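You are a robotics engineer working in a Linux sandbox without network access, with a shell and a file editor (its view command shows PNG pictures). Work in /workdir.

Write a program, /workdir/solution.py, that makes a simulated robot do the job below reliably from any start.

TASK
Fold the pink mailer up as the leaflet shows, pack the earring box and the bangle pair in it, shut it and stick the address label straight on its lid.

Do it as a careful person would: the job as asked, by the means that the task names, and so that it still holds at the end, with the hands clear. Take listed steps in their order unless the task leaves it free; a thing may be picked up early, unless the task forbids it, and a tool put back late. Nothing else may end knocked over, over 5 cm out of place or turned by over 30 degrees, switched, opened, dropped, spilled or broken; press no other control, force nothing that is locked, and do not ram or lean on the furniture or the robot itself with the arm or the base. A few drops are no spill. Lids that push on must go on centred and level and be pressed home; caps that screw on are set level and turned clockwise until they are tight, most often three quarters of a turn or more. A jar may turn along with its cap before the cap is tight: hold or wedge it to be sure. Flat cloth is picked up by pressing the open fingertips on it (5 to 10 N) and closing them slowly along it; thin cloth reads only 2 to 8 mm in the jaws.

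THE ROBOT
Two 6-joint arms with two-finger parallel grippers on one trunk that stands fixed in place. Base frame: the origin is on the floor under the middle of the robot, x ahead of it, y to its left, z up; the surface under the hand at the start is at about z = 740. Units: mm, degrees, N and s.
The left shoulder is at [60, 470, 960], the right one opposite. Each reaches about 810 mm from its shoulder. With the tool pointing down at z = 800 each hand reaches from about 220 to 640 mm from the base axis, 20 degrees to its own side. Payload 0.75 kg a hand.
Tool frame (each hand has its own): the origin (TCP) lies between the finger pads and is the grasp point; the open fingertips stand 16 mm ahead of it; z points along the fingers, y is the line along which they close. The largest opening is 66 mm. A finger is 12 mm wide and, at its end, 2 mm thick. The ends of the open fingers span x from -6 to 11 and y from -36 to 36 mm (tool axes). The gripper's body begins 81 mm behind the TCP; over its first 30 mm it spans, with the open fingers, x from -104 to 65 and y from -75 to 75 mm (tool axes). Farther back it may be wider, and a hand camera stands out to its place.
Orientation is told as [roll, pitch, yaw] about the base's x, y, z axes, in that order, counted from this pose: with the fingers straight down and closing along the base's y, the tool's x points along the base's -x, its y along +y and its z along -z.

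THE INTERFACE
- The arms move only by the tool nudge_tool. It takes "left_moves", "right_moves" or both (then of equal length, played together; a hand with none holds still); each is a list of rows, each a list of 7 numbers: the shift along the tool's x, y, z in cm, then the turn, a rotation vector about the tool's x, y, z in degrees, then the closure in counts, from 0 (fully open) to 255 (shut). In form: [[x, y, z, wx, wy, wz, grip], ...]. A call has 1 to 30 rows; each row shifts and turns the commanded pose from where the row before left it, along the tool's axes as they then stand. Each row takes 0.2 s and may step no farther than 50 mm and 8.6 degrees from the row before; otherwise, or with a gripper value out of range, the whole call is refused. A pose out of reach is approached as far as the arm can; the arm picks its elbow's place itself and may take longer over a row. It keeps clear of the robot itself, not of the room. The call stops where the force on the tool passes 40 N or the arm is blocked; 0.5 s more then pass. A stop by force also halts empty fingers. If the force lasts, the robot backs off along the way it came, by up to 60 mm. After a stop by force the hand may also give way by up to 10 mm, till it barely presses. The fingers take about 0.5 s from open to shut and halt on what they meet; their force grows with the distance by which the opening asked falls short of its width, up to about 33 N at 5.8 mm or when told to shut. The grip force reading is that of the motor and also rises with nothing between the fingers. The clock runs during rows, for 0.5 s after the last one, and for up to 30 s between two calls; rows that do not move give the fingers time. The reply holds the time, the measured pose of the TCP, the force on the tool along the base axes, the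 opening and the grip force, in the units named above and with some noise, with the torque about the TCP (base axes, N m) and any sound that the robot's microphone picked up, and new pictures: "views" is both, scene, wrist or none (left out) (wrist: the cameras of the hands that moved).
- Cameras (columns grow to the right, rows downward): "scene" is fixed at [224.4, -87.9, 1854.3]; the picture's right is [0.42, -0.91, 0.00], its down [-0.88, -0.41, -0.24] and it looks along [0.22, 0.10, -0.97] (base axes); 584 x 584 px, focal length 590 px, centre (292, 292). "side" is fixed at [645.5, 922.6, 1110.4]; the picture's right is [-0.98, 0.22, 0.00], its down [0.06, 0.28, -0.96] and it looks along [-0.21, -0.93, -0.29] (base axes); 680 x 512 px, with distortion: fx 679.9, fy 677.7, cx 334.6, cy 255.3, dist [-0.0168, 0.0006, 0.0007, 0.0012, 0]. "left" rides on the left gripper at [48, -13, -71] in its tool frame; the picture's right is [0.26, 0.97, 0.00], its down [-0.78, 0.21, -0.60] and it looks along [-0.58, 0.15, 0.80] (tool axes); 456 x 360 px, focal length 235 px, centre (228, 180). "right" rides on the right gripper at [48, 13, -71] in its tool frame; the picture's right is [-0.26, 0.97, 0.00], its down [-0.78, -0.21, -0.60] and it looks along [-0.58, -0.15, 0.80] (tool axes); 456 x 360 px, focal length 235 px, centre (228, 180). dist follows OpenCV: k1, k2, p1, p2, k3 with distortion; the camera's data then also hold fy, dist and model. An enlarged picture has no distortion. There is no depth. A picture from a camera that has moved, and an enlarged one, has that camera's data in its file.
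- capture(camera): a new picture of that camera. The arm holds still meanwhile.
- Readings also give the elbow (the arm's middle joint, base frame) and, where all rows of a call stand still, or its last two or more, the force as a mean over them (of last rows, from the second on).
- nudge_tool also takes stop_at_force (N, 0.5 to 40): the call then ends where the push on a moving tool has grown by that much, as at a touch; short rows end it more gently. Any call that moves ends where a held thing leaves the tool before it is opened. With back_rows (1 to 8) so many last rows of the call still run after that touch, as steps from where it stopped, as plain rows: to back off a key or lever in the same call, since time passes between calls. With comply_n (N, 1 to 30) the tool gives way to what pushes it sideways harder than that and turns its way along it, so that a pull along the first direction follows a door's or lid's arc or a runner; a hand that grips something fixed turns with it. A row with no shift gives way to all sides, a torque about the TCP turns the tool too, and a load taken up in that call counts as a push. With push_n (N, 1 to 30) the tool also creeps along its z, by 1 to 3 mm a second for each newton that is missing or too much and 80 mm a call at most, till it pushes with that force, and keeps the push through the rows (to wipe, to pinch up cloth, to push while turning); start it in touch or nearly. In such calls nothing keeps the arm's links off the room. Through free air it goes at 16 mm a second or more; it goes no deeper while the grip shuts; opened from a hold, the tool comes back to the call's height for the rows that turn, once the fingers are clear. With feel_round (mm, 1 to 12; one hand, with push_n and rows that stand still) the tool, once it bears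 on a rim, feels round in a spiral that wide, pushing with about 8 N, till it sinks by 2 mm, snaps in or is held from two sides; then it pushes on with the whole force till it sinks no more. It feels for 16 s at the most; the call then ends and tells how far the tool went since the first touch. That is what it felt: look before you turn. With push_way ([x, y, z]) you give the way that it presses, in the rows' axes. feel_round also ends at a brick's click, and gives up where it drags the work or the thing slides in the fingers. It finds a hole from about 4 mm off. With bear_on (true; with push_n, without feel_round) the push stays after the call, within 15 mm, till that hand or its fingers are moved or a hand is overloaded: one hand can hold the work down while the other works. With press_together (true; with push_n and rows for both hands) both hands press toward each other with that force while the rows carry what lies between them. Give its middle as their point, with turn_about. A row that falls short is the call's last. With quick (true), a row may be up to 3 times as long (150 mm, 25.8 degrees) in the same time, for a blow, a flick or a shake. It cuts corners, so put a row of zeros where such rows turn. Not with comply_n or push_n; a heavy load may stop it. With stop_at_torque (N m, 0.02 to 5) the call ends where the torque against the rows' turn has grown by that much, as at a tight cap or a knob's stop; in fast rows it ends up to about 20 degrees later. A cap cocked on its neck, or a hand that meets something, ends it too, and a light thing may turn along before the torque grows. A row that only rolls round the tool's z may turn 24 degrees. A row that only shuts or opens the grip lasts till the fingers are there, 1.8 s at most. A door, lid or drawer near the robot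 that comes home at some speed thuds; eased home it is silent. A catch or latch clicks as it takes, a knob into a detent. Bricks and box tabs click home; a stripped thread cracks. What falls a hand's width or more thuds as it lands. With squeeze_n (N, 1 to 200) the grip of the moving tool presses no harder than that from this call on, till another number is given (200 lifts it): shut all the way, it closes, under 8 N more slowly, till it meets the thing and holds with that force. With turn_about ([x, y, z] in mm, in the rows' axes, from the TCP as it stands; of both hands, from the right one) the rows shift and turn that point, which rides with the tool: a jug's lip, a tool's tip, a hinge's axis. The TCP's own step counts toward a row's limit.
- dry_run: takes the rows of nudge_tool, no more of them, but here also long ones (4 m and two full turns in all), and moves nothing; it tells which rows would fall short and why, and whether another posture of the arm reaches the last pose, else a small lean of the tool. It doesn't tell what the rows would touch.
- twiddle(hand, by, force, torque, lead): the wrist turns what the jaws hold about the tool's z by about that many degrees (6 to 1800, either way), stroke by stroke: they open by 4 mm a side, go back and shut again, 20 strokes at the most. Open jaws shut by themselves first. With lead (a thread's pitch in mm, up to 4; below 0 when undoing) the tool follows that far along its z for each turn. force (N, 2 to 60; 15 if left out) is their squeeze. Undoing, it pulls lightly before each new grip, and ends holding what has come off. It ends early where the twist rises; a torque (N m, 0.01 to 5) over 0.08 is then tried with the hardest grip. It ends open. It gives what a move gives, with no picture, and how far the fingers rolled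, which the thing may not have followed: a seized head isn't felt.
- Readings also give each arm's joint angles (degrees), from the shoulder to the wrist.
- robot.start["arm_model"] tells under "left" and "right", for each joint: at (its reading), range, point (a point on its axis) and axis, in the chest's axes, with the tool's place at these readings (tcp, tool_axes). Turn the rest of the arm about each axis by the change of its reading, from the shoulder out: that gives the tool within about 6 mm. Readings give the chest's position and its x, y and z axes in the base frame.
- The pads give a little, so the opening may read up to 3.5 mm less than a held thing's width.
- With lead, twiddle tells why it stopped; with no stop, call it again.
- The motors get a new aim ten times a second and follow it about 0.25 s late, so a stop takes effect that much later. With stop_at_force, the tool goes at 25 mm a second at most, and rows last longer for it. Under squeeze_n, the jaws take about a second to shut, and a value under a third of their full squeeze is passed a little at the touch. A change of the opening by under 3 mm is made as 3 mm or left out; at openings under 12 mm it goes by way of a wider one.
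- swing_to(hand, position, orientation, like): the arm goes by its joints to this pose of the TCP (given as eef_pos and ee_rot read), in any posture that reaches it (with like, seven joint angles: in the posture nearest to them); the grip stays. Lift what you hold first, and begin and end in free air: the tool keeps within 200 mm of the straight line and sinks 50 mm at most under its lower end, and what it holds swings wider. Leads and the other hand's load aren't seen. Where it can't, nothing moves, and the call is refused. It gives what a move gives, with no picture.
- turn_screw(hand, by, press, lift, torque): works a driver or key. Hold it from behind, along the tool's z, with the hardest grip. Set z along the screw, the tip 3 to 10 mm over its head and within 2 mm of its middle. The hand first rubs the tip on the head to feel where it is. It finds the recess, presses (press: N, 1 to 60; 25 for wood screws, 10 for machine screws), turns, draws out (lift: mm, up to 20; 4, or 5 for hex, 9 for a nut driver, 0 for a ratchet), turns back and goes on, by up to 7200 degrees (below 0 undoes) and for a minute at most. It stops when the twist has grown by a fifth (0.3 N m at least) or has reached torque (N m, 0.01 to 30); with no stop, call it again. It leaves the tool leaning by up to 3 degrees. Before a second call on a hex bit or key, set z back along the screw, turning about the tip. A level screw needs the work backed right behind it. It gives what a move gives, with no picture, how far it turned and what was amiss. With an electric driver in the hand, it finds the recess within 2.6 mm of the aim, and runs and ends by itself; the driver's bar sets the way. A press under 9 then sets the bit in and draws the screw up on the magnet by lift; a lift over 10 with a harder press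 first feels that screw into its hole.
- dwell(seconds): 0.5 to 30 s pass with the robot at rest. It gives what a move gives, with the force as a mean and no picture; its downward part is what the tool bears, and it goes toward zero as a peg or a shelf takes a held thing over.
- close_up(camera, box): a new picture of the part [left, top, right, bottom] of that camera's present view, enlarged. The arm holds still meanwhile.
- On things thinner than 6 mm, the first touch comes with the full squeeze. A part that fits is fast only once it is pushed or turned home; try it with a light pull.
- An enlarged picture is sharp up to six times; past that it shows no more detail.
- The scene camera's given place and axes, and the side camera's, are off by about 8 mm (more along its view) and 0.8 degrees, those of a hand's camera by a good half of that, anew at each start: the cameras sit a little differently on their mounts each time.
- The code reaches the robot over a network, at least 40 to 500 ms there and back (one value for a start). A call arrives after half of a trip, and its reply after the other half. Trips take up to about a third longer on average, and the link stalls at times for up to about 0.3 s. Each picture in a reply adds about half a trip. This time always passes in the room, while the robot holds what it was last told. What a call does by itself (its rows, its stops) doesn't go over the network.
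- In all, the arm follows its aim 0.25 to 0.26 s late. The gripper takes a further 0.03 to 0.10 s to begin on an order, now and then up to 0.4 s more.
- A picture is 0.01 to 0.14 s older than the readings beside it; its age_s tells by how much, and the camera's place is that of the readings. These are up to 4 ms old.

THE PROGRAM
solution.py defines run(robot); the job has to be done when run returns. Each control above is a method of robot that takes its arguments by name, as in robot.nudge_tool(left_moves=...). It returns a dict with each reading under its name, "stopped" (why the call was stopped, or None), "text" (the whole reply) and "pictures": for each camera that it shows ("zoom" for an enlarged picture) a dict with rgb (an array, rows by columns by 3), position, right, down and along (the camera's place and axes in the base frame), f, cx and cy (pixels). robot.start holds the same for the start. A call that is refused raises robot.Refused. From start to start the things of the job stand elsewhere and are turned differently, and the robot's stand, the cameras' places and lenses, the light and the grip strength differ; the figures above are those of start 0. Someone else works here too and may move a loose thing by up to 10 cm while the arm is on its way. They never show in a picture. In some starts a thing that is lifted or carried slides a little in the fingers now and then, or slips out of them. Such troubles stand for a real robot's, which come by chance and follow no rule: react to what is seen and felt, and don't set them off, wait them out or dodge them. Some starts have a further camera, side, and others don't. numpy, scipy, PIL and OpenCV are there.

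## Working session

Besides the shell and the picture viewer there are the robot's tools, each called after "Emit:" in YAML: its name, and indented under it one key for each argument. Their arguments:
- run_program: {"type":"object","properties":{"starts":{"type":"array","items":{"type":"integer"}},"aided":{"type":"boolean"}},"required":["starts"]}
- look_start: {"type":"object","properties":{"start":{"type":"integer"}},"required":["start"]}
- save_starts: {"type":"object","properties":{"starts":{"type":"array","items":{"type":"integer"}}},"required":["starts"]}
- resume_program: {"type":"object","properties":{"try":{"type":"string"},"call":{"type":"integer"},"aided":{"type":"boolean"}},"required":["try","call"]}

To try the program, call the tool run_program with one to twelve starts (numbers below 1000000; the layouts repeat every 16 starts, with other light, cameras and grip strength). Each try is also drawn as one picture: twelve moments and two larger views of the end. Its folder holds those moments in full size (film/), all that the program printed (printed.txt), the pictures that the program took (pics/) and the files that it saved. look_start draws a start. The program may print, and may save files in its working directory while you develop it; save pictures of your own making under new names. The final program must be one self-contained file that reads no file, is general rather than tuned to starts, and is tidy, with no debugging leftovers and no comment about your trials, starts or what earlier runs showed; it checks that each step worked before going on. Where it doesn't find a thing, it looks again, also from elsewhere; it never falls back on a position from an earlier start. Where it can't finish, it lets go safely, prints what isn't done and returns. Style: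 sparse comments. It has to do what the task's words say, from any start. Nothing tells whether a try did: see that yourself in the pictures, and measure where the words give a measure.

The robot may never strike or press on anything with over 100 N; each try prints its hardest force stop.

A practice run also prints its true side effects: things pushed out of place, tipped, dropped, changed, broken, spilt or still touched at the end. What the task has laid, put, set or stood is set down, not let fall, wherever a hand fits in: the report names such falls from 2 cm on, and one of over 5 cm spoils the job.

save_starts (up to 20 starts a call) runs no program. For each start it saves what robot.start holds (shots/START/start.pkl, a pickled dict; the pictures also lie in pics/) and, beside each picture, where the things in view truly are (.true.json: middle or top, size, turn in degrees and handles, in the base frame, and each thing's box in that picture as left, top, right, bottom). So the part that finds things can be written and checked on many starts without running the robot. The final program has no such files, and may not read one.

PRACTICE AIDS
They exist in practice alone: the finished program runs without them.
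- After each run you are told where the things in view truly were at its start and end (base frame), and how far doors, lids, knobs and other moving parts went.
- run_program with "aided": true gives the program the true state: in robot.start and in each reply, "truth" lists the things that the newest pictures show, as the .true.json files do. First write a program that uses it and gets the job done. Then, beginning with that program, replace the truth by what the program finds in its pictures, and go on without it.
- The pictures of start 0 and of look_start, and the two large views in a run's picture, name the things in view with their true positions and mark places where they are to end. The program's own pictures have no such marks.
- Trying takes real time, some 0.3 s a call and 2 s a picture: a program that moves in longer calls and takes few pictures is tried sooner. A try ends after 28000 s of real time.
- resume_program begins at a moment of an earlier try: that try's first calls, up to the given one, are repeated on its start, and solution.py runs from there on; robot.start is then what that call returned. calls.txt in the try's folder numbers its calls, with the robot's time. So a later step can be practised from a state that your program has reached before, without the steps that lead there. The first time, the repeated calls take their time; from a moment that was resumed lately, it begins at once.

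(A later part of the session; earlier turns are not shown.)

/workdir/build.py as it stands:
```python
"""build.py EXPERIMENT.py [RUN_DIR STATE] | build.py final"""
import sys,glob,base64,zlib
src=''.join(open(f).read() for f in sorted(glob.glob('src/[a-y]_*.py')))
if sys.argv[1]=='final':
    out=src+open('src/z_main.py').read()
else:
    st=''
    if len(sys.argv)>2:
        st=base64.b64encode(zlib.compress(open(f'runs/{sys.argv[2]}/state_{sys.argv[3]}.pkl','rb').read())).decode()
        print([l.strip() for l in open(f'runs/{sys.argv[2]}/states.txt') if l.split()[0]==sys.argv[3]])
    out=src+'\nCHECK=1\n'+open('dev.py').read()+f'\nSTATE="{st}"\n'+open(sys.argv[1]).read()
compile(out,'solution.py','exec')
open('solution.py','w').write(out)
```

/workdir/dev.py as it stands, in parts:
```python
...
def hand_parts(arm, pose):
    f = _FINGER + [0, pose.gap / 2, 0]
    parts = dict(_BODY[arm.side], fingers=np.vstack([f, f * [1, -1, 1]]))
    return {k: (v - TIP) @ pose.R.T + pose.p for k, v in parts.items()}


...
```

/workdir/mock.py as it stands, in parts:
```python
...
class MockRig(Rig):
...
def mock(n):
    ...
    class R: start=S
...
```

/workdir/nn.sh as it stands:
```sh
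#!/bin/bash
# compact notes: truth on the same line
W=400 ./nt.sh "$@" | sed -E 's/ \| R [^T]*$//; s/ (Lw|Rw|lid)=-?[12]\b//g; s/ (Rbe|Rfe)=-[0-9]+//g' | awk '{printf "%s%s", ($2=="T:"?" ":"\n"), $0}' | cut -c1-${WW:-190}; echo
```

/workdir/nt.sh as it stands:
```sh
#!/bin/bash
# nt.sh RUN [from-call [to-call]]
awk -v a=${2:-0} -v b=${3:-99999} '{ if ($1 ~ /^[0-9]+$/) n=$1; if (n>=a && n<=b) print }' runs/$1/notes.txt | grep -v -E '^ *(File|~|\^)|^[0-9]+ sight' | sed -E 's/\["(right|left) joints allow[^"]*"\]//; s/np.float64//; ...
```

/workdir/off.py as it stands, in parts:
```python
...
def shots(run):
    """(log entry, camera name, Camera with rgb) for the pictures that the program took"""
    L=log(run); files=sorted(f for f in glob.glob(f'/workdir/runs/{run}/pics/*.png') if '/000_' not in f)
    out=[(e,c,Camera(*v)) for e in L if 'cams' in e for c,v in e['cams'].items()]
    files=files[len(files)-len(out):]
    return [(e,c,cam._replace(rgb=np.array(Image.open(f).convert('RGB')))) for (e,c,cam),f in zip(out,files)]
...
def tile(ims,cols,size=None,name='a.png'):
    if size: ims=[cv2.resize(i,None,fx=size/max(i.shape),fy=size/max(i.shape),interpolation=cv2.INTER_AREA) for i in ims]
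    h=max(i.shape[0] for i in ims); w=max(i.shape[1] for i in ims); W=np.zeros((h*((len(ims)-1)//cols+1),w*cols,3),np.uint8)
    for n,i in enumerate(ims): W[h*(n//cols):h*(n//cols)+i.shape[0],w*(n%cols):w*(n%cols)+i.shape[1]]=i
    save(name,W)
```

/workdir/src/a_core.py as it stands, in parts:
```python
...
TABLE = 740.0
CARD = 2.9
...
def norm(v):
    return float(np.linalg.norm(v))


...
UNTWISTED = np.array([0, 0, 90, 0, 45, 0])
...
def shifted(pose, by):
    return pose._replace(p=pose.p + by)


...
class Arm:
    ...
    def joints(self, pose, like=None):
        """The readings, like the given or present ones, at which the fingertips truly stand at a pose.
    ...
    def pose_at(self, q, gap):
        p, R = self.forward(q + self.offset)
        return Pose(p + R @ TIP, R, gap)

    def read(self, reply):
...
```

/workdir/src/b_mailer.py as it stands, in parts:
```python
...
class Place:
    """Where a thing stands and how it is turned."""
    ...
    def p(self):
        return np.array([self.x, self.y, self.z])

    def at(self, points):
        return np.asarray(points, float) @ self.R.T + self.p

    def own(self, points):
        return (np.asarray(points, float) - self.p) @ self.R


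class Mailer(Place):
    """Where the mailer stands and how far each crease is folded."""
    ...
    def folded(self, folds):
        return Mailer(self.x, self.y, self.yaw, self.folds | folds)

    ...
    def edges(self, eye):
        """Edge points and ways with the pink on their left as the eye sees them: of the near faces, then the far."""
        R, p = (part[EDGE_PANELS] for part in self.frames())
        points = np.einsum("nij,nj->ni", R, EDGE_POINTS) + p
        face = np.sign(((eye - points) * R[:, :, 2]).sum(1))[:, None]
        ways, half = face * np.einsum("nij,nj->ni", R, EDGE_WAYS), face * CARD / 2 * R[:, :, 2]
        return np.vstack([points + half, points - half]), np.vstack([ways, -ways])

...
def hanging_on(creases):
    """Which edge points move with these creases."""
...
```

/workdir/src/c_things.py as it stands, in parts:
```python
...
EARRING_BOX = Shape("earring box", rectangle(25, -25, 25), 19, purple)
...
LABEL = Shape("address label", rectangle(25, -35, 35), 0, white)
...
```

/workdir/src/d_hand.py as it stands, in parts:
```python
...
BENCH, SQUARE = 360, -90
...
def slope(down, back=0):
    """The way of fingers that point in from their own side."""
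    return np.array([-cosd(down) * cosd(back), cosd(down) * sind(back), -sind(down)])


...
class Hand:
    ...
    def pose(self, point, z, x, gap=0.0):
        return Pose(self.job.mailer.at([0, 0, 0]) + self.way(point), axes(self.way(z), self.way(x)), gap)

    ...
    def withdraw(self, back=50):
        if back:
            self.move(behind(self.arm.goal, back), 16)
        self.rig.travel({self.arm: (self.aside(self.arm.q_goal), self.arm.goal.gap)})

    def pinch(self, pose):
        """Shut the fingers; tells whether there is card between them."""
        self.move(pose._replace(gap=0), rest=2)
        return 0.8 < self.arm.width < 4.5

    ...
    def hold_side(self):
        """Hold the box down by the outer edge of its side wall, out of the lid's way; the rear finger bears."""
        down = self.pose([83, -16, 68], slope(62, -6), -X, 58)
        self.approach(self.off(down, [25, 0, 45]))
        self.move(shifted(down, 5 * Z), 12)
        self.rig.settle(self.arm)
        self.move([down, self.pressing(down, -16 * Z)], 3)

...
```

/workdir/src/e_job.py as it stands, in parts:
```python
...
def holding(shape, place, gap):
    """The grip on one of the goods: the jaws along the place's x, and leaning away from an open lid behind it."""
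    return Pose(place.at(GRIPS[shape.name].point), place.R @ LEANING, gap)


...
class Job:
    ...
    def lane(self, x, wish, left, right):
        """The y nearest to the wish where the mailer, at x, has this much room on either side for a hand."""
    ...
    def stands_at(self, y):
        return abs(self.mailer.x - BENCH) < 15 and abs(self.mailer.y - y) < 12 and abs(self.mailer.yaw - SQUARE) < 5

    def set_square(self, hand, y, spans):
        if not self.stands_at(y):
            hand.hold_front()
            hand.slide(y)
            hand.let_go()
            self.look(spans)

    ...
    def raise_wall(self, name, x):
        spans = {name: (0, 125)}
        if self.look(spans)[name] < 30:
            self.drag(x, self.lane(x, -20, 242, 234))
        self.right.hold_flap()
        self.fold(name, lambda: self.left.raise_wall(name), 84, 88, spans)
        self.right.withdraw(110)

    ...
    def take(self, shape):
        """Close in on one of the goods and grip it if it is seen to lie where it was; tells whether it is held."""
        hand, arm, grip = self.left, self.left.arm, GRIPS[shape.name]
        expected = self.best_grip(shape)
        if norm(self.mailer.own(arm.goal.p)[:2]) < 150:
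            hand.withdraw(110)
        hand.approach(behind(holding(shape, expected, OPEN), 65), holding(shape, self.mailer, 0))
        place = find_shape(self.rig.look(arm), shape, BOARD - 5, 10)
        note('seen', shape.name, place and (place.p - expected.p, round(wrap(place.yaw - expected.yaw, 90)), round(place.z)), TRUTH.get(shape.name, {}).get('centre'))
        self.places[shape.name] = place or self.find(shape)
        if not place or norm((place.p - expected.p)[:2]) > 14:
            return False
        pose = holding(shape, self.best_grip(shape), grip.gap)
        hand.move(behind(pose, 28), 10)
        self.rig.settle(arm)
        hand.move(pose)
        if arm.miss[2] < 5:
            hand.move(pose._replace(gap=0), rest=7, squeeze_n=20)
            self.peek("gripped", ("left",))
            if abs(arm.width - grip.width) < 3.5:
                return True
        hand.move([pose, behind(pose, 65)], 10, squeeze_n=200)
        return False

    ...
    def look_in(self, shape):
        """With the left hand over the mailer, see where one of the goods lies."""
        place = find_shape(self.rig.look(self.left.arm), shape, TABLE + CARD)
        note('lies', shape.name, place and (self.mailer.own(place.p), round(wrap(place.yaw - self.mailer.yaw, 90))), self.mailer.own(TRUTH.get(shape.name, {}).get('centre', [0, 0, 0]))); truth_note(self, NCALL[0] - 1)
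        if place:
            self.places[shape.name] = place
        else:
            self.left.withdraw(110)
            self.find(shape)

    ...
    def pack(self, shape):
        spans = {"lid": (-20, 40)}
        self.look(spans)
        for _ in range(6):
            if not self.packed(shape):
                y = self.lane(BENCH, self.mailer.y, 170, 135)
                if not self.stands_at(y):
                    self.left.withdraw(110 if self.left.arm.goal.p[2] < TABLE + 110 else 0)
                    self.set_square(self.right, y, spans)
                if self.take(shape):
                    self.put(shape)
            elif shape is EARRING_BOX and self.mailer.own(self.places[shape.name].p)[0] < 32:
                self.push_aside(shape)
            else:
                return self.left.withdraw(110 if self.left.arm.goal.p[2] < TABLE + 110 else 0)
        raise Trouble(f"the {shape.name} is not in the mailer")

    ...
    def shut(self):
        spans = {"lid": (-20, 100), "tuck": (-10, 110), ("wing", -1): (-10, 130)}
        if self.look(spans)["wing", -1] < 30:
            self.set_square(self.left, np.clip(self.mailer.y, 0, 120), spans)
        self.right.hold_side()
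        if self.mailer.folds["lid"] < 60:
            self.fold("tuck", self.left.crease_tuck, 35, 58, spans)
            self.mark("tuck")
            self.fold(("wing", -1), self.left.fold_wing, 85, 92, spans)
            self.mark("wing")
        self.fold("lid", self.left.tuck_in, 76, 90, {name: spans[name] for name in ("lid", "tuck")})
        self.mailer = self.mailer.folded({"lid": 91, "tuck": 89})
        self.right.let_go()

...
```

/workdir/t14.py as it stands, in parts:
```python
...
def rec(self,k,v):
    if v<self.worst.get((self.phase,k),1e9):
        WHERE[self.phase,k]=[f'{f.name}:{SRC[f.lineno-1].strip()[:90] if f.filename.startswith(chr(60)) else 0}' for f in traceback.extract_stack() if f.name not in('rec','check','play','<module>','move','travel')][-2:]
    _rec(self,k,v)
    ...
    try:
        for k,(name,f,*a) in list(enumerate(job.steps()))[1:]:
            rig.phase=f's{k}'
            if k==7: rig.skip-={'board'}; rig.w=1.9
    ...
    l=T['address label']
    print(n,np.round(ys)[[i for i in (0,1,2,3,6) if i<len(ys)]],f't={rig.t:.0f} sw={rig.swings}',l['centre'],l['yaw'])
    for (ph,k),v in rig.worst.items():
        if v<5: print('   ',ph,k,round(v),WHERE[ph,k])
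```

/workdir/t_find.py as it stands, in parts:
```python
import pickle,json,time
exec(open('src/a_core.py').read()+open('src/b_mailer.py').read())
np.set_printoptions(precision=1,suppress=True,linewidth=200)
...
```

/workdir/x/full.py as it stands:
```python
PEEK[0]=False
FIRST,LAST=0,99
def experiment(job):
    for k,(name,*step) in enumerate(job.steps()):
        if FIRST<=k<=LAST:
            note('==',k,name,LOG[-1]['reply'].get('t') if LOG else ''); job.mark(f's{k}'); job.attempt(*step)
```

```bash
cd /workdir && python3 - <<'E'
def sub(p,a,b):
    s=open(p).read(); assert s.count(a)==1,(p,a,s.count(a)); open(p,'w').write(s.replace(a,b))
A,C,D,E='src/a_core.py','src/c_things.py','src/d_hand.py','src/e_job.py'
sub(D,'[83, -16, 68], slope(62, -6)','[83, -18, 68], slope(60, -6)')
sub(D,'''    def pinch(self, pose):''','''    def leave(self):
        self.withdraw(110 if self.arm.goal.p[2] < TABLE + 110 else 0)

    def pinch(self, pose):''')
sub(E,'''        if norm(self.mailer.own(arm.goal.p)[:2]) < 150:
            hand.withdraw(110)
''','')
sub(E,'''                y = self.lane(BENCH, self.mailer.y, 170, 135)
                if not self.stands_at(y):
                    self.left.withdraw(110 if self.left.arm.goal.p[2] < TABLE + 110 else 0)
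                    self.set_square(self.right, y, spans)
''','''                self.left.leave()
                self.set_square(self.right, self.lane(BENCH, self.mailer.y, 170, 135), spans)
''')
sub(E,'return self.left.withdraw(110 if self.left.arm.goal.p[2] < TABLE + 110 else 0)','return self.left.leave()')
sub(E,'self.left.withdraw(110)\n            self.find','self.left.leave()\n            self.find')
sub(E,'self.right.withdraw(110)','self.right.leave()')
# mock: the lid as an obstacle while fetching
s=open('t14.py').read()
s=s.replace("    try:\n        for k,(name","""    _chk=rig.check
    def check(qs,moving,job=job,rig=rig,_chk=_chk):
        _chk(qs,moving)
        if rig.phase in ('s5','s6') and rig.left in moving:
            from scipy.spatial import cKDTree
            m=job.mailer.folded({'back':90}); P=hand_parts(rig.left,rig.left.pose_at(*qs[rig.left]))
            rig.rec('lid',cKDTree(m.edges(m.p+Z*999)[0][hanging_on(['lid'])]).query(np.vstack(list(P.values())))[0].min()-10)
    rig.check=check
    try:
        for k,(name""").replace("(0,1,2,3,6)","(0,1,2,3,4,5,6)")
open('t14.py','w').write(s)
E
(python3 t14.py 0 1 2 3 4 5 6 7 > m1.txt 2>&1 & python3 t14.py 8 9 10 11 12 13 14 15 > m2.txt 2>&1; wait); cat m1.txt m2.txt | cut -c1-220
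```

```text
0 [-20. -20. -20.  70.  70.  70. 102.] t=856 sw=12 [378.0, -346.0, 815.0] -68.0
    s5 lid -4 ['pack:self.put(shape)', 'put:hand.move([shifted(loose, 30 * Z), shifted(loose, 65 * Z)], 8)']
    s6 lid -3 ['pack:self.put(shape)', 'put:hand.move([shifted(loose, 30 * Z), shifted(loose, 65 * Z)], 8)']
    s9 right feeder 5 ['lay_label:feeder = self.take_label()', 'take_label:hand.move(pinching(place, 0), 3, rest=3)']
1 [-20.  -8.  -8.  84.  84.  84. 124.] t=844 sw=14 [396.0, -325.0, 815.0] -67.0
    s5 lid -4 ['pack:self.put(shape)', 'put:hand.move([shifted(loose, 30 * Z), shifted(loose, 65 * Z)], 8)']
    s6 lid -3 ['pack:self.put(shape)', 'put:hand.move([shifted(loose, 30 * Z), shifted(loose, 65 * Z)], 8)']
    s9 right feeder 5 ['lay_label:feeder = self.take_label()', 'take_label:hand.move(pinching(place, 0), 3, rest=3)']
2 [-20. -18. -18.  73.  73.  73. 105.] t=854 sw=12 [389.0, -361.0, 815.0] -53.0
    s5 lid -4 ['pack:self.put(shape)', 'put:hand.move([shifted(loose, 30 * Z), shifted(loose, 65 * Z)], 8)']
    s6 lid -3 ['pack:self.put(shape)', 'put:hand.move([shifted(loose, 30 * Z), shifted(loose, 65 * Z)], 8)']
    s9 right feeder 5 ['lay_label:feeder = self.take_label()', 'take_label:hand.move(pinching(place, 0), 3, rest=3)']
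3 [-20. -20. -20.  47.  47.  47.  80.] t=847 sw=12 [447.0, -332.0, 815.0] -85.0
    s5 lid -4 ['pack:self.put(shape)', 'put:hand.move([shifted(loose, 30 * Z), shifted(loose, 65 * Z)], 8)']
    s6 lid -3 ['pack:self.put(shape)', 'put:hand.move([shifted(loose, 30 * Z), shifted(loose, 65 * Z)], 8)']
    s9 right feeder 5 ['lay_label:feeder = self.take_label()', 'take_label:hand.move(pinching(place, 0), 3, rest=3)']
4 [-69. -66. -66.  29.  -6.  -6.  61.] t=872 sw=10 [310.0, -379.0, 815.0] -73.0
    s5 lid -4 ['pack:self.put(shape)', 'put:hand.move([shifted(loose, 30 * Z), shifted(loose, 65 * Z)], 8)']
    s6 lid -3 ['pack:self.put(shape)', 'put:hand.move([shifted(loose, 30 * Z), shifted(loose, 65 * Z)], 8)']
    s9 right feeder 5 ['lay_label:feeder = self.take_label()', 'take_label:hand.move(pinching(place, 26))']
5 [ 17.  17.  17.  80.  80.  80. 133.] t=874 sw=15 [336.0, -276.0, 815.0] -105.0
    s5 lid -4 ['pack:self.put(shape)', 'put:hand.move([shifted(loose, 30 * Z), shifted(loose, 65 * Z)], 8)']
    s6 lid -3 ['pack:self.put(shape)', 'put:hand.move([shifted(loose, 30 * Z), shifted(loose, 65 * Z)], 8)']
    s9 plate right 3 ['lay_label:feeder = self.take_label()', 'take_label:hand.move(shifted(pinching(place, 0), place.R @ [0, -30, 30]), 3)']
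    s9 right feeder 5 ['lay_label:feeder = self.take_label()', 'take_label:hand.move(pinching(place, 0), 3, rest=3)']
6 [-42. -47. -47.  37.  25.  25.  69.] t=867 sw=10 [345.0, -370.0, 815.0] -74.0
    s5 lid -4 ['pack:self.put(shape)', 'put:hand.move([shifted(loose, 30 * Z), shifted(loose, 65 * Z)], 8)']
    s6 lid -3 ['pack:self.put(shape)', 'put:hand.move([shifted(loose, 30 * Z), shifted(loose, 65 * Z)], 8)']
    s9 right feeder 5 ['lay_label:feeder = self.take_label()', 'take_label:hand.move(pinching(place, 0), 3, rest=3)']
7 [-59. -57. -57.  39.  13.  13.  71.] t=874 sw=10 [379.0, -374.0, 815.0] -70.0
    s5 lid -4 ['pack:self.put(shape)', 'put:hand.move([shifted(loose, 30 * Z), shifted(loose, 65 * Z)], 8)']
    s6 lid -3 ['pack:self.put(shape)', 'put:hand.move([shifted(loose, 30 * Z), shifted(loose, 65 * Z)], 8)']
    s9 right feeder 5 ['lay_label:feeder = self.take_label()', 'take_label:hand.move(pinching(place, 26))']
8 [-20. -20. -20.  64.  64.  64.  96.] t=848 sw=12 [365.0, -367.0, 815.0] -56.0
    s5 lid -4 ['pack:self.put(shape)', 'put:hand.move([shifted(loose, 30 * Z), shifted(loose, 65 * Z)], 8)']
    s6 lid -3 ['pack:self.put(shape)', 'put:hand.move([shifted(loose, 30 * Z), shifted(loose, 65 * Z)], 8)']
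    s9 right feeder 5 ['lay_label:feeder = self.take_label()', 'take_label:hand.move(pinching(place, 0), 3, rest=3)']
9 [-20. -20. -20.  62.  62.  62.  94.] t=854 sw=13 [372.0, -315.0, 815.0] -104.0
    s5 lid -4 ['pack:self.put(shape)', 'put:hand.move([shifted(loose, 30 * Z), shifted(loose, 65 * Z)], 8)']
    s6 lid -3 ['pack:self.put(shape)', 'put:hand.move([shifted(loose, 30 * Z), shifted(loose, 65 * Z)], 8)']
    s9 right feeder 5 ['lay_label:feeder = self.take_label()', 'take_label:hand.move(pinching(place, 0), 3, rest=3)']
10 [-20. -20. -20.  20.  20.  20.  48.] t=849 sw=14 [402.0, -362.0, 815.0] -100.0
    s5 lid -4 ['pack:self.put(shape)', 'put:hand.move([shifted(loose, 30 * Z), shifted(loose, 65 * Z)], 8)']
    s6 lid -3 ['pack:self.put(shape)', 'put:hand.move([shifted(loose, 30 * Z), shifted(loose, 65 * Z)], 8)']
    s9 right feeder 5 ['lay_label:feeder = self.take_label()', 'take_label:hand.move(pinching(place, 0), 3, rest=3)']
11 [ 10.  26.  26.  80.  80.  80. 149.] t=872 sw=14 [362.0, -293.0, 815.0] -72.0
    s5 lid -4 ['pack:self.put(shape)', 'put:hand.move([shifted(loose, 30 * Z), shifted(loose, 65 * Z)], 8)']
    s6 lid -3 ['pack:self.put(shape)', 'put:hand.move([shifted(loose, 30 * Z), shifted(loose, 65 * Z)], 8)']
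    s9 right feeder 5 ['lay_label:feeder = self.take_label()', 'take_label:hand.move(pinching(place, 0), 3, rest=3)']
12 [-42. -42. -42.  20.  20.  20.  20.] t=836 sw=12 [332.0, -434.0, 815.0] -100.0
    s5 lid -4 ['pack:self.put(shape)', 'put:hand.move([shifted(loose, 30 * Z), shifted(loose, 65 * Z)], 8)']
    s6 lid -3 ['pack:self.put(shape)', 'put:hand.move([shifted(loose, 30 * Z), shifted(loose, 65 * Z)], 8)']
    s9 right feeder 5 ['lay_label:feeder = self.take_label()', 'take_label:hand.move(pinching(place, 0), 3, rest=3)']
13 [-20. -20. -20.  63.  63.  63.  95.] t=853 sw=12 [345.0, -315.0, 815.0] -96.0
    s5 lid -4 ['pack:self.put(shape)', 'put:hand.move([shifted(loose, 30 * Z), shifted(loose, 65 * Z)], 8)']
    s6 lid -3 ['pack:self.put(shape)', 'put:hand.move([shifted(loose, 30 * Z), shifted(loose, 65 * Z)], 8)']
    s9 right feeder 5 ['lay_label:feeder = self.take_label()', 'take_label:hand.move(pinching(place, 0), 3, rest=3)']
14 [-20.  39.  39.  80.  80.  80. 155.] t=879 sw=15 [398.0, -256.0, 815.0] -89.0
    s5 lid -4 ['pack:self.put(shape)', 'put:hand.move([shifted(loose, 30 * Z), shifted(loose, 65 * Z)], 8)']
    s6 lid -3 ['pack:self.put(shape)', 'put:hand.move([shifted(loose, 30 * Z), shifted(loose, 65 * Z)], 8)']
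    s9 right feeder 5 ['lay_label:feeder = self.take_label()', 'take_label:hand.move(pinching(place, 0), 3, rest=3)']
TROUBLE s5 out of the left arm's reach ['self.put(shape)', 'hand.move(route[1:], 12)', 'self.rig.move({self.arm: way}, step=step, **options)']
15 [ -82. -135.  -80.   -3.] t=547 sw=11 [429.0, -462.0, 815.0] -115.0
```

```bash
cd /workdir && cat > t23.py <<'E'
from mock import *
job=mock(15); arm=job.rig.left
for y in range(-90,-20,10):
    job.mailer=m=Mailer(360,y,-90); out=[]
    for sh,x in ((EARRING_BOX,17),(EARRING_BOX,45)):
        down=holding(sh,Place(*m.at([x,6,0])[:2],m.yaw,TABLE+CARD),0)
        for p in (down,shifted(down,m.R@[0,-8,88])):
            try: out.append(round(arm.joints(p,UNTWISTED)[2]))
            except Trouble: out.append(None)
    print(y,out)
E
python3 t23.py
```

```text
-90 [None, None, None, None]
-80 [None, None, None, None]
-70 [None, None, None, None]
-60 [None, 25, None, None]
-50 [37, 35, None, None]
-40 [44, 42, None, None]
-30 [50, 48, None, 27]
```

```bash
cd /workdir && python3 - <<'E'
def sub(p,a,b):
    s=open(p).read(); assert s.count(a)==1,(p,a,s.count(a)); open(p,'w').write(s.replace(a,b))
A,C,D,E='src/a_core.py','src/c_things.py','src/d_hand.py','src/e_job.py'
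sub(E,'self.lane(BENCH, self.mailer.y, 170, 135), spans)','max(self.lane(BENCH, self.mailer.y, 170, 135), -38), spans)')
sub(E,'np.clip(self.mailer.y, 0, 120)','np.clip(self.mailer.y, 0, 170)')
s=open('t14.py').read()
s=s.replace("if rig.phase in ('s5','s6') and rig.left in moving:","if rig.phase in ('s5','s6') and rig.left in moving and job.mailer.own(rig.left.pose_at(*qs[rig.left]).p)[0]<-100:").replace("if v<5: print","if v<(15 if k=='lid' else 4.4): print")
open('t14.py','w').write(s)
E
(python3 t14.py 15 4 1 > m1.txt 2>&1 & python3 t14.py 7 6 14 > m2.txt 2>&1; wait); cat m1.txt m2.txt | cut -c1-220
```

```text
15 [ -82. -135.  -80.   -3.  -38.  -38.   10.] t=912 sw=14 [429.0, -462.0, 815.0] -115.0
4 [-69. -66. -66.  29.  -6.  -6.  61.] t=872 sw=10 [310.0, -379.0, 815.0] -73.0
1 [-20.  -8.  -8.  84.  84.  84. 124.] t=844 sw=14 [396.0, -325.0, 815.0] -67.0
7 [-59. -57. -57.  39.  13.  13.  71.] t=874 sw=10 [379.0, -374.0, 815.0] -70.0
6 [-42. -47. -47.  37.  25.  25.  69.] t=867 sw=10 [345.0, -370.0, 815.0] -74.0
14 [-20.  39.  39.  80.  80.  80. 155.] t=867 sw=15 [398.0, -256.0, 815.0] -89.0
```

```bash
cd /workdir && python3 build.py x/full.py; cat > q.sh <<'E'
#!/bin/bash
# terse notes of a run
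./nn.sh "$@" | grep -v -E '^[0-9]+ (pried|released|ear over|drawn|ironed|low|raised|slid|back|free|deep|top over|side pinched|wing |tuck |let go|pressed|off|end|pinched)|^ (return|self\.|q = |arm = |present|reply|r = |raise|move|experiment|note)|^$' | sed -E 's/ LABEL \[[^]]*\] / LABEL /; s/ z \[[0-9., ]*\] size.*//; s/ (Li|Ri|Lt|Rt)=(8[0-5]|9[4-9])//g; s/ B=(89|90|91)//g; s/\| \[.*$//; s/; the commanded pose.*//; s/ T: *$//' | cut -c1-${WW:-170}
E
chmod +x q.sh
```

```text
(no output)
```

Emit:
run_program:
  starts: [30,37]
  aided: true

```text
start 30: the program ran to its end; ended at 692 s after 318 calls; force stops 0; side effects: none; picture: runs/058_start30/film.png
truly, at the start (base frame, mm): pink mailer middle [236.0, -1.0, 741.0], turned -97.0 degrees; earring box middle [434.0, 373.0, 760.0], turned -133.0 degrees; pink mailer inside top [240.0, -1.0, 743.0], turned -97.0 degrees; bangle pair middle [365.0, 452.0, 761.0], turned -139.0 degrees; address label middle [398.0, -256.0, 815.0], turned -89.0 degrees; order board middle [398.0, 415.0, 745.0], turned -139.0 degrees; pink mailer back wall middle [319.0, -11.0, 741.0], turned to -0.0 degrees (shut 90.0, open 0.0); pink mailer lid middle [400.0, -21.0, 741.0], turned to -0.0 degrees (shut 90.0, open 0.0); pink mailer right lid wing middle [388.0, -115.0, 741.0], turned to 0.0 degrees (shut 90.0, open 0.0); pink mailer right back ear middle [305.0, -112.0, 741.0], turned to 0.0 degrees (shut 90.0, open 0.0); pink mailer left lid wing middle [411.0, 73.0, 741.0], turned to 0.0 degrees (shut 90.0, open 0.0); pink mailer left back ear middle [330.0, 91.0, 741.0], turned to 0.0 degrees (shut 90.0, open 0.0); pink mailer tuck flap middle [477.0, -31.0, 741.0], turned to -0.0 degrees (shut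 90.0, open 0.0); pink mailer right outer wall middle [222.0, -115.0, 741.0], turned to -0.0 degrees (shut 90.0, open 0.0); pink mailer left outer wall middle [251.0, 114.0, 741.0], turned to -0.0 degrees (shut 90.0, open 0.0); pink mailer right wall top middle [218.0, -149.0, 741.0], turned to -0.0 degrees (shut 90.0, open 0.0)
truly, at the end (base frame, mm): pink mailer middle [367.0, 25.0, 741.0], turned -94.0 degrees; earring box middle [434.0, 373.0, 760.0], turned -133.0 degrees; pink mailer inside top [371.0, 25.0, 743.0], turned -94.0 degrees; bangle pair middle [365.0, 452.0, 761.0], turned -139.0 degrees; address label middle [398.0, -256.0, 815.0], turned -89.0 degrees; order board middle [398.0, 415.0, 745.0], turned -139.0 degrees; label feeder middle [446.0, -256.0, 777.0], turned -89.0 degrees; pink mailer right lid wing middle [422.0, -74.0, 854.0], turned to 5.8 degrees (shut 90.0, open 0.0); pink mailer right inner wall middle [354.0, -158.0, 742.0], turned to 0.0 degrees (shut 90.0, open 0.0); pink mailer right wall top middle [356.0, -124.0, 742.0], turned to -0.1 degrees (shut 90.0, open 0.0); pink mailer right back ear middle [418.0, -81.0, 771.0], turned to -9.3 degrees (shut 90.0, open 0.0); pink mailer left inner wall middle [377.0, 167.0, 785.0], turned to 88.7 degrees (shut 90.0, open 0.0); pink mailer left wall top middle [378.0, 174.0, 754.0], turned to 8.3 degrees (shut 90.0, open 0.0); pink mailer right outer wall middle [359.0, -89.0, 742.0], turned to 0.1 degrees (shut 90.0, open 0.0); pink mailer right front ear middle [301.0, -72.0, 771.0], turned to -17.2 degrees (shut 90.0, open 0.0); pink mailer tuck flap middle [440.0, 20.0, 931.0], turned to -0.0 degrees (shut 90.0, open 0.0)
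truly, parts that move: pink mailer back wall turns from 90 (shut) to 0 (open) degrees: -0 at the start, -0 to 146 on the way, 83 at the end; pink mailer lid turns from 90 (shut) to 0 (open) degrees: -0 at the start, -0 to 2.3 on the way, 0.7 at the end; pink mailer right lid wing turns from 90 (shut) to 0 (open) degrees: 0 at the start, -0.2 to 5.8 on the way, 5.8 at the end; pink mailer right back ear turns from 90 (shut) to 0 (open) degrees: 0 at the start, -22.5 to 0.8 on the way, -9.3 at the end; pink mailer left lid wing turns from 90 (shut) to 0 (open) degrees: 0 at the start, 0 to 4.7 on the way, 1.1 at the end; pink mailer left back ear turns from 90 (shut) to 0 (open) degrees: 0 at the start, -40.1 to 162.1 on the way, 93.3 at the end; pink mailer tuck flap turns from 90 (shut) to 0 (open) degrees: -0 at the start, -0 to -0 on the way, -0 at the end; pink mailer right outer wall turns from 90 (shut) to 0 (open) degrees: -0 at the start, -12 to 5.7 on the way, 0.1 at the end
back (most recent call last):
  File "solution.py", line 1826, in run
    experiment(job)
    ~~~~~~~~~~^^^^^
  File "solution.py", line 1897, in experiment
    note('==',k,name,LOG[-1]['reply'].get('t') if LOG else ''); job.mark(f's{k}'); job.attempt(*step)
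                                                                                   ~~~~~~~~~~~^^^^^^^
  File "solution.py", line 1265, in attempt
    return step(*arguments)
  File "solution.py", line 1457, in fold_side
    raise Trouble("the side wall's tab does not click home")
<run_path>.Trouble: the side wall's tab does not click home

start 37: the program ran to its end; ended at 1095 s after 481 calls; force stops 0; side effects: none; picture: runs/058_start37/film.png
truly, at the start (base frame, mm): pink mailer middle [293.0, -3.0, 741.0], turned -112.0 degrees; earring box middle [311.0, 377.0, 760.0], turned 159.0 degrees; pink mailer inside top [297.0, -5.0, 743.0], turned -112.0 degrees; bangle pair middle [359.0, 471.0, 761.0], turned 153.0 degrees; address label middle [336.0, -275.0, 815.0], turned -105.0 degrees; order board middle [336.0, 426.0, 745.0], turned 153.0 degrees; pink mailer left inner wall middle [363.0, 167.0, 741.0], turned to -0.0 degrees (shut 90.0, open 0.0); pink mailer front wall middle [217.0, 28.0, 741.0], turned to 0.0 degrees (shut 90.0, open 0.0); pink mailer left wall top middle [350.0, 135.0, 741.0], turned to -0.0 degrees (shut 90.0, open 0.0); pink mailer back wall middle [370.0, -35.0, 741.0], turned to -0.0 degrees (shut 90.0, open 0.0); pink mailer left outer wall middle [337.0, 103.0, 741.0], turned to -0.0 degrees (shut 90.0, open 0.0); pink mailer right outer wall middle [249.0, -110.0, 741.0], turned to -0.0 degrees (shut 90.0, open 0.0); pink mailer left front ear middle [256.0, 122.0, 741.0], turned to -0.0 degrees (shut 90.0, open 0.0); pink mailer right front ear middle [179.0, -67.0, 741.0], turned to -0.0 degrees (shut 90.0, open 0.0); pink mailer left back ear middle [407.0, 61.0, 741.0], turned to 0.0 degrees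 (shut 90.0, open 0.0); pink mailer right back ear middle [330.0, -129.0, 741.0], turned to 0.0 degrees (shut 90.0, open 0.0)
truly, at the end (base frame, mm): pink mailer middle [360.0, 140.0, 741.0], turned -92.0 degrees; earring box middle [370.0, 103.0, 752.0], turned 93.0 degrees; pink mailer inside top [364.0, 140.0, 743.0], turned -92.0 degrees; bangle pair middle [367.0, 176.0, 753.0], turned 122.0 degrees; address label middle [354.0, 112.0, 804.0], turned -92.0 degrees; order board middle [335.0, 427.0, 745.0], turned 153.0 degrees; pink mailer left wall top middle [362.0, 220.0, 805.0], turned to 81.3 degrees (shut 90.0, open 0.0); pink mailer left outer wall middle [363.0, 224.0, 773.0], turned to 89.6 degrees (shut 90.0, open 0.0); pink mailer left front ear middle [333.0, 221.0, 772.0], turned to 89.5 degrees (shut 90.0, open 0.0); pink mailer left inner wall middle [362.0, 216.0, 775.0], turned to 98.0 degrees (shut 90.0, open 0.0); pink mailer left back ear middle [391.0, 219.0, 771.0], turned to 89.5 degrees (shut 90.0, open 0.0); pink mailer left lid wing middle [364.0, 211.0, 779.0], turned to 93.1 degrees (shut 90.0, open 0.0); pink mailer right wall top middle [358.0, 60.0, 805.0], turned to 81.4 degrees (shut 90.0, open 0.0); pink mailer lid middle [361.0, 140.0, 802.0], turned to 91.5 degrees (shut 90.0, open 0.0); pink mailer front wall middle [308.0, 142.0, 773.0], turned to 89.3 degrees (shut 90.0, open 0.0); pink mailer tuck flap middle [311.0, 141.0, 772.0], turned to 88.1 degrees (shut 90.0, open 0.0)
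truly, parts that move: pink mailer left inner wall turns from 90 (shut) to 0 (open) degrees: -0 at the start, -0 to 109.3 on the way, 98 at the end; pink mailer front wall turns from 90 (shut) to 0 (open) degrees: 0 at the start, 0 to 147.6 on the way, 89.3 at the end; pink mailer left wall top turns from 90 (shut) to 0 (open) degrees: -0 at the start, -4.2 to 98.3 on the way, 81.3 at the end; pink mailer back wall turns from 90 (shut) to 0 (open) degrees: -0 at the start, -0 to 146.5 on the way, 91.1 at the end; pink mailer left outer wall turns from 90 (shut) to 0 (open) degrees: -0 at the start, -0.1 to 90.6 on the way, 89.6 at the end; pink mailer right outer wall turns from 90 (shut) to 0 (open) degrees: -0 at the start, -4.2 to 90.6 on the way, 89.6 at the end; pink mailer left front ear turns from 90 (shut) to 0 (open) degrees: -0 at the start, -42.7 to 166 on the way, 89.5 at the end; pink mailer right front ear turns from 90 (shut) to 0 (open) degrees: -0 at the start, -34.1 to 164.7 on the way, 89.5 at the end
```

```bash
cd /workdir; ./q.sh 058_start37; echo; ./q.sh 058_start30 0 150;  ./nn.sh 058_start30 151 230
```

```text
0 == 0 find the things 
57 survey [([-1.9, -0.9, 0.6, 2.2, 2.3, 0.1]), ([1.9, 0.3, 0. , -2.4, -2.6, -2.2])] [('earring box', ([303.9, 379.1, 751. ]), 69), ('bangle pair', ([350.7, 474.9, 751. ])
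58 look 294 -0 -111.2 s=0.94
58 == 1 fold the back wall up None
59 look 294 -0 -111.1 s=0.94 B=-0
70 look 304 23 -95.0 s=0.97
79 look 307 26 -91.6 s=0.97
104 look 304 27 -90.9 s=0.78 B=88 T: B=87 Rfe=1 
106 == 2 fold the front wall up 206.6
107 look 304 24 -91.2 s=0.60 F=0 T: Lbe=-13 
117 look 356 22 -90.2 s=0.61 T: Lbe=-13 
141 look 355 20 -89.9 s=0.40 T: B=84 F=88 
143 == 3 lock the left side wall 300.5
145 look 355 19 -90.1 s=0.42 T: Lbe=-13 
152 look 355 19 -90.3 s=0.59 B=84 Lbe=-13 Lfe=-4 T: B=83 Lfe=-12 
161 look 354 20 -89.8 s=0.56 B=78 Lbe=97 Lfe=-4 T: B=77 Lbe=95 Lfe=-12 
168 look 354 20 -89.9 s=0.55 Lbe=98 Lfe=-4 T: B=87 Lbe=95 Lfe=-12 
176 look 354 20 -90.0 s=0.51 Lbe=97 Lfe=98 T: B=87 Lbe=95 Lfe=97 
206  SOUND ['heard: click']
206 squeezed L [-80.4 -20.7 7.4] miss [1. -0.6 4.7] w 10.8 F [-4 -4 12]
210 == 4 lock the right side wall 477.7
212 look 353 19 -89.7 s=0.37
224 look 358 106 -90.4 s=0.62 T: B=88 
235 look 358 107 -90.1 s=0.62 Rbe=101 T: Rbe=100 
244 look 358 108 -90.1 s=0.57 Rbe=101 Rfe=98 T: Rbe=100 Rfe=96 
270 look 357 81 -90.2 s=0.38 T: Rbe=100 Rfe=96 
276  SOUND ['stopped in row 7 (right hand): the held thing left the tool
278  SOUND ['heard: click']
280 squeezed R [78.3 -20.4 14. ] miss [-3.3 -0.4 12.3] w 8.3 F [6 -3 16] 
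284 == 5 pack the earring box 652.6
286 look 357 80 -89.9 s=0.34
291 seen earring box (([0.3, 1.6, -1.5]), 1, 750) [311.0, 377.0, 760.0]
296 gripped L [-303.1 -51.3 14.2] miss [-0.4 0.2 -0.3] w 48.5 F [1 0 5]
303 down L [14.9 9.4 10.9] miss [-2.1 1.4 4.5] w 48.5 F [-2 -3 10] 
308 lies earring box (([15.5, 7.6, 2.9]), 0) [20. 7.8 12. ] 308 
314 lies earring box (([35.5, 11.5, 2.9]), 5) [40. 10.8 12. ] 314 
316 == 6 pack the bangle pair 714.8
318 look 359 79 -91.1 s=0.32
322 seen bangle pair (([-1.4, 0.7, -0.4]), -30, 751) [359.0, 471.0, 761.0]
327 gripped L [-372.3 2. 18.2] miss [1.1 2.4 -0.4] w 3.2 F [0 0 1]
333 down L [-0.8 7.9 11.4] miss [0.4 -0.1 2. ] w 3.0 F [-1 0 5] 
338 lies bangle pair (([-30.9, 5.3, 2.9]), 1) [-26.4 6. 13. ] 338 
340 == 7 fold the lid's right wing 759.7
342 look 358 71 -89.4 s=0.36
357 look 358 140 -89.9 s=0.32
371 look 359 141 -90.4 s=0.41 Rw=93 T: Rw=92 
373 == 8 shut the lid 830.8
375 look 359 139 -90.6 s=0.40 tuck=-0 Lw=-0 T: Rw=91 
392 look 360 137 -90.8 s=0.33 tuck=63 T: Rw=91 tuck=58 
402 look 359 139 -90.6 s=0.31 tuck=58 Lw=95 T: Lw=93 Rw=91 tuck=58 
416 look 359 138 -90.5 s=0.35 lid=90 tuck=85 T: Lw=93 lid=92 Rw=91 tuck=88 LABEL [412.7 -20. 75. ] yaw -105.0 tilt 0
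418 == 9 lay the label on the lid 946.7
420 look 359 137 -90.5 s=0.33 T: lid=91 Rw=91 tuck=88 LABEL [412.5 -19.8 75. ] yaw -105.0 tilt 0
428 close address label [0.1 0. 0. ] 0.0 s=1.00 428  T: Rw=91 LABEL [412.5 -19.8 75. ] yaw -105.0 tilt 0
435  TIGHT {'plate right': 8}
440 close address label [0.1 1.2 0. ] -7.8 s=0.10 440  T: lid=91 Rw=91 tuck=88 LABEL [27.4 -3.1 148. ] yaw -91.0 tilt 18
443 look 359 137 -90.5 s=0.30 T: lid=91 Rw=91 tuck=88 LABEL [27.3 -3.1 148. ] yaw -91.0 tilt 18
447 close address label [1.6 -0.9 0. ] -0.4 s=0.92 447  T: lid=91 Rw=91 tuck=88 LABEL [28.2 0.9 92. ] yaw -91.0 tilt 18
452 tacked L [20.5 22.8 67.4] miss [7. 3.5 12. ] w 0.0 F [-1 0 16]
458 == 10 press the label down 1031.1
460 look 358 141 -90.4 s=0.33 T: Lw=93 lid=92 tuck=88 LABEL [27.8 -4.5 64. ] yaw -92.0 tilt 3
470 look 358 141 -90.4 s=0.34 T: Lw=93 lid=92 tuck=88 LABEL [27.8 -4.7 64. ] yaw -92.0 tilt 3
480 look 358 141 -90.4 s=0.32 T: Lw=93 lid=92 tuck=88 LABEL [28.6 -3.8 64. ] yaw -92.0 tilt 3
481 close address label [3. -6.2 0. ] -0.9 s=1.00 481  T: Lw=93 lid=92 tuck=88 LABEL [28.6 -3.8 64. ] yaw -92.0 tilt 3

0 == 0 find the things 
55 survey [([-0.6, -0.3, 0.1, 1.4, 0.7, -1.7]), ([0.6, -0.4, 0.3, -1. , -0.9, 2.2])] [('earring box', ([430.4, 371.2, 751. ]), 48), ('bangle pair', ([361.1, 450.3, 751. ]
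56 look 236 -1 -96.9 s=0.68
56 == 1 fold the back wall up None
57 look 236 -1 -96.9 s=0.66 B=0
68 look 302 -16 -91.2 s=0.71
94 look 302 -17 -91.1 s=0.52 B=86 T: B=86 Rfe=1 Rw=6 
96 == 2 fold the front wall up 174.6
97 look 302 -18 -91.2 s=0.54 F=1 T: Lbe=-13 Rw=6 
109 look 360 38 -89.4 s=0.39 T: Lbe=-13 Rw=6 
134 look 365 36 -90.5 s=0.31 F=88 T: B=83 F=88 Rw=6 
136 == 3 lock the left side wall 264.2
138 look 364 34 -90.6 s=0.30 T: Lbe=-13 Rw=6 
145 look 364 33 -90.8 s=0.50 B=82 Lbe=-13 Lfe=-14 T: B=82 Lfe=-15 Rw=6 

154 look 363 34 -90.9 s=0.58 B=75 Lbe=96 Lfe=-14 T: B=75 Lbe=94 Lfe=-15 Rw=6 | [-0.5 0.5 2. ] -0 0
161 look 364 34 -90.9 s=0.47 B=88 Lbe=96 Lfe=-14 T: B=87 Lbe=94 Lfe=-15 Rw=6 | [-0.4 0.4 2. ] -0 0
165 ear over L [-47.4 -36.4 13.9] miss [-0.9 4. 0.6] w 0.0 F [-2 -1 1] 
170 look 363 34 -90.9 s=0.43 B=87 Lbe=96 Lfe=98 T: B=87 Lbe=94 Lfe=96 Rw=6 | [-0.4 0.7 2. ] -0 0
176 pried L [-151.6 -18.9 63.9] miss [-8.1 7.6 2.6] w 65.9 F [-6 -1 6]
177 released L [-191.6 -21.4 54.9] miss [0.5 0.6 -0.2] w 65.9 F [2 3 0] 
181 pried L [-161.5 -24.5 45.2] miss [-1.6 0.5 -1.8] w 65.9 F [-1 0 -2] 
183 side pinched L [-159.9 -20.5 40.7] miss [-0. 1.5 0.1] w 1.9 F [2 2 -1] 
184 raised L [-108.3 -22.2 94.5] miss [-2.5 -0.2 -0.1] w 1.9 F [-6 -2 3] 
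185 slid L [-92. -19.9 82.5] miss [-3.4 2.1 15.9] w 25.9 F [-14 -10 30] 
186 deep L [-95.8 -18.3 76.1] miss [4.2 3.7 11.5] w 1.9 F [0 -1 8] 
187 top over L [-150.6 -17.5 11.2] miss [-5.2 4.5 0.7] w 1.9 F [-6 -1 2] 
188 back L [-142. -17.8 43.4] miss [-9.1 4.2 0.7] w 1.9 F [-4 1 2] 
189 free L [-134.4 -20.2 116.7] miss [-1.6 1.8 -1. ] w 24.1 F [-1 1 -2] 
194 drawn L [-93.9 -18.9 52. ] miss [-2.9 3.1 -0.3] w 58.8 F [-3 0 2] 
195 ironed L [-76. -23.9 40.6] miss [-1.5 1.2 -0.3] w 33.7 F [-3 0 2] 
196 low L [-67.9 -19.3 9. ] miss [0.6 -0.3 -0. ] w 34.8 F [-2 -3 1] 
198 squeezed L [-82. -20. 4.7] miss [-0.6 0.1 2. ] w 9.6 F [-1 -1 5] 
201 squeezed L [-81.6 -19.4 4.8] miss [-0.2 0.7 2. ] w 7.8 F [-1 -2 6] 
204 squeezed L [-82.9 -20.1 4.5] miss [-1.5 0. 1.8] w 10.7 F [-3 -2 9] 
207 squeezed L [-82.7 -15.2 14. ] miss [8.2 13.1 26.9] w 3.0 F [-5 -3 31]
210 squeezed L [-82.5 -18.2 4.4] miss [-1.2 2. 1.7] w 8.9 F [-2 -1 7]
213 squeezed L [-82. -17.9 4.4] miss [-0.7 2.2 1.7] w 9.2 F [-3 -1 6] 
216 squeezed L [-83.2 -16.1 13.5] miss [10.5 14.7 30.9] w 2.2 F [-6 -4 40]
219 squeezed L [-82.6 -19.3 4.6] miss [-1.2 0.9 1.9] w 10.0 F [-1 -2 11]
222 TROUBLE Traceback (most recent call last):
 return step(*arguments)
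 raise Trouble("the side wall's tab does not click home")
<run_path>.Trouble: the side wall's tab does not click home
```

```bash
cd /workdir && for r in 056_start0 057_start15 057_start3 058_start37 058_start30; do echo $r; grep -E '^[0-9]+ (side pinched|raised|slid|deep|top over|back|drawn|ironed|low) ' runs/$r/notes.txt | python3 -c "
import sys,re
for l in sys.stdin:
    parts=re.findall(r'([LR]) (\[[^]]*\]) miss (\[[^]]*\]) w ([0-9.]+) F (\[[^]]*\])',l)
    p=[q for q in parts if abs(float(q[1].strip('[]').split()[0]))>50]
    if re.match(r'\d+ (slid|deep|top)',l): print('  ',' '.join(l.split()[:2]),*(p[0] if p else ''))
"; done; ./nn.sh 058_start30 222 330 | grep -E 'look|drawn|ironed|low|TROU'
```

```text
056_start0
   219 slid L [-101.7 -17.3 67.7] [-1.6 4.7 3. ] 16.5 [-5 3 15]
   220 deep L [-98.9 -28.6 57.4] [1.1 -6.6 -7.3] 2.4 [0 1 3]
   221 top L [-145.5 -29.6 5.7] [-0.2 -7.6 -4.8] 2.1 [-5 -2 4]
   294 slid R [100.1 -23.5 64.3] [0. -1.5 -0.4] 16.2 [2 0 -2]
   295 deep R [99.1 -23.3 65.4] [-1. -1.3 0.7] 2.1 [0 0 0]
   296 top R [145.1 -23.2 12.1] [-0.3 -1.2 1.6] 2.1 [4 -2 2]
057_start15
   224 slid L [-87.5 -17.4 70.5] [1.1 4.6 3.8] 24.4 [-6 -3 4]
   225 deep L [-99.2 -17.5 68.6] [0.8 4.5 3.9] 2.2 [3 3 4]
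   226 top L [-147.8 -17.3 10.9] [-2.5 4.7 0.4] 2.3 [-7 -3 3]
   294 slid R [91.2 -19.8 70.5] [2.5 2.2 3.8] 23.9 [7 -3 13]
   295 deep R [100.3 -21.4 61.5] [0.2 0.6 -3.2] 2.3 [-3 2 -1]
   296 top R [145. -22.5 11.4] [-0.4 -0.5 0.9] 2.5 [4 -3 2]
057_start3
   185 slid L [-88.5 -18.9 70.9] [0.2 3.1 4.2] 22.9 [-5 -3 7]
   186 deep L [-100. -19.1 68.8] [0. 2.9 4.1] 2.1 [0 2 2]
   187 top L [-148.4 -18.8 11.8] [-3. 3.2 1.3] 2.3 [-5 -1 3]
   250 slid R [90.2 -20.2 70.3] [1.6 1.8 3.6] 23.1 [5 -3 6]
   251 deep R [100.5 -21.1 64.7] [0.5 0.9 -0. ] 2.1 [-3 2 0]
   252 top R [144.7 -21. 12.2] [-0.7 1. 1.7] 2.1 [3 -2 2]
058_start37
   193 slid L [-89.4 -20.3 71.6] [-0.8 1.7 4.9] 21.6 [-5 -1 12]
   194 deep L [-97.3 -20.4 70.9] [2.7 1.6 6.3] 2.3 [1 0 5]
   195 top L [-148.7 -19.4 10.1] [-3.4 2.6 -0.4] 2.5 [-6 -2 2]
   259 slid R [90.5 -19. 70.3] [1.8 3. 3.6] 23.0 [5 -2 4]
   260 deep R [101.4 -19.1 68. ] [1.4 2.9 3.3] 2.3 [-2 3 3]
   261 top R [145.2 -19.6 14.5] [-0.1 2.4 4. ] 2.5 [3 -1 2]
058_start30
   185 slid L [-92. -19.9 82.5] [-3.4 2.1 15.9] 25.9 [-14 -10 30]
   186 deep L [-95.8 -18.3 76.1] [4.2 3.7 11.5] 1.9 [0 -1 8]
   187 top L [-150.6 -17.5 11.2] [-5.2 4.5 0.7] 1.9 [-6 -1 2]
222 TROUBLE Traceback (most recent call last):
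231 look 365 32 -92.0 s=0.27 Lo=94 Lt=45 Li=39 T: Li=83 Lt=2 Rw=6 | [-0.6 -0.9 1. ] 0 0
240 drawn L [-115.7 -9.6 49.1] miss [-24.7 12.4 -3.2] w 60.7 F [-25 -6 12]
241 ironed L [-117.8 3.5 35.5] miss [-43.4 28.7 -5.3] w 37.4 F [-28 -2 12]
242 low L [-69.8 -17.8 10.2] miss [-1.2 1.2 1.2] w 32.6 F [-3 -2 4]
268 TROUBLE Traceback (most recent call last):
277 look 367 28 -93.0 s=0.25 Lo=20 Lt=45 Li=28 T: Li=87 Lt=7 Rw=6 | [-0.8 0.4 1. ] 0 0
284 drawn L [-93.3 -20.5 51.4] miss [-2.3 1.5 -0.9] w 57.7 F [-2 -1 3]
285 ironed L [-75.5 -25. 41. ] miss [-1.1 0.3 0.3] w 33.7 F [-3 -2 2] 
286 low L [-67.3 -19.5 10.1] miss [1.2 -0.5 1.1] w 32.2 F [-1 -2 1] 
312 TROUBLE Traceback (most recent call last):
```

```bash
cd /workdir && cat > t24.py <<'E'
from off import *
S=shots(sys.argv[1]); a,b=int(sys.argv[2]),int(sys.argv[3])
ims=[cam.rgb for e,c,cam in S if a<=e['n']<=b and c!='scene']
print([(e['n'],c) for e,c,cam in S if a<=e['n']<=b])
tile(ims[:6],3,420)
E
python3 t24.py 058_start30 165 280
```

```text
[(169, 'zoom'), (170, 'scene'), (229, 'zoom'), (230, 'scene'), (231, 'zoom'), (275, 'zoom'), (276, 'scene'), (277, 'zoom')]
```

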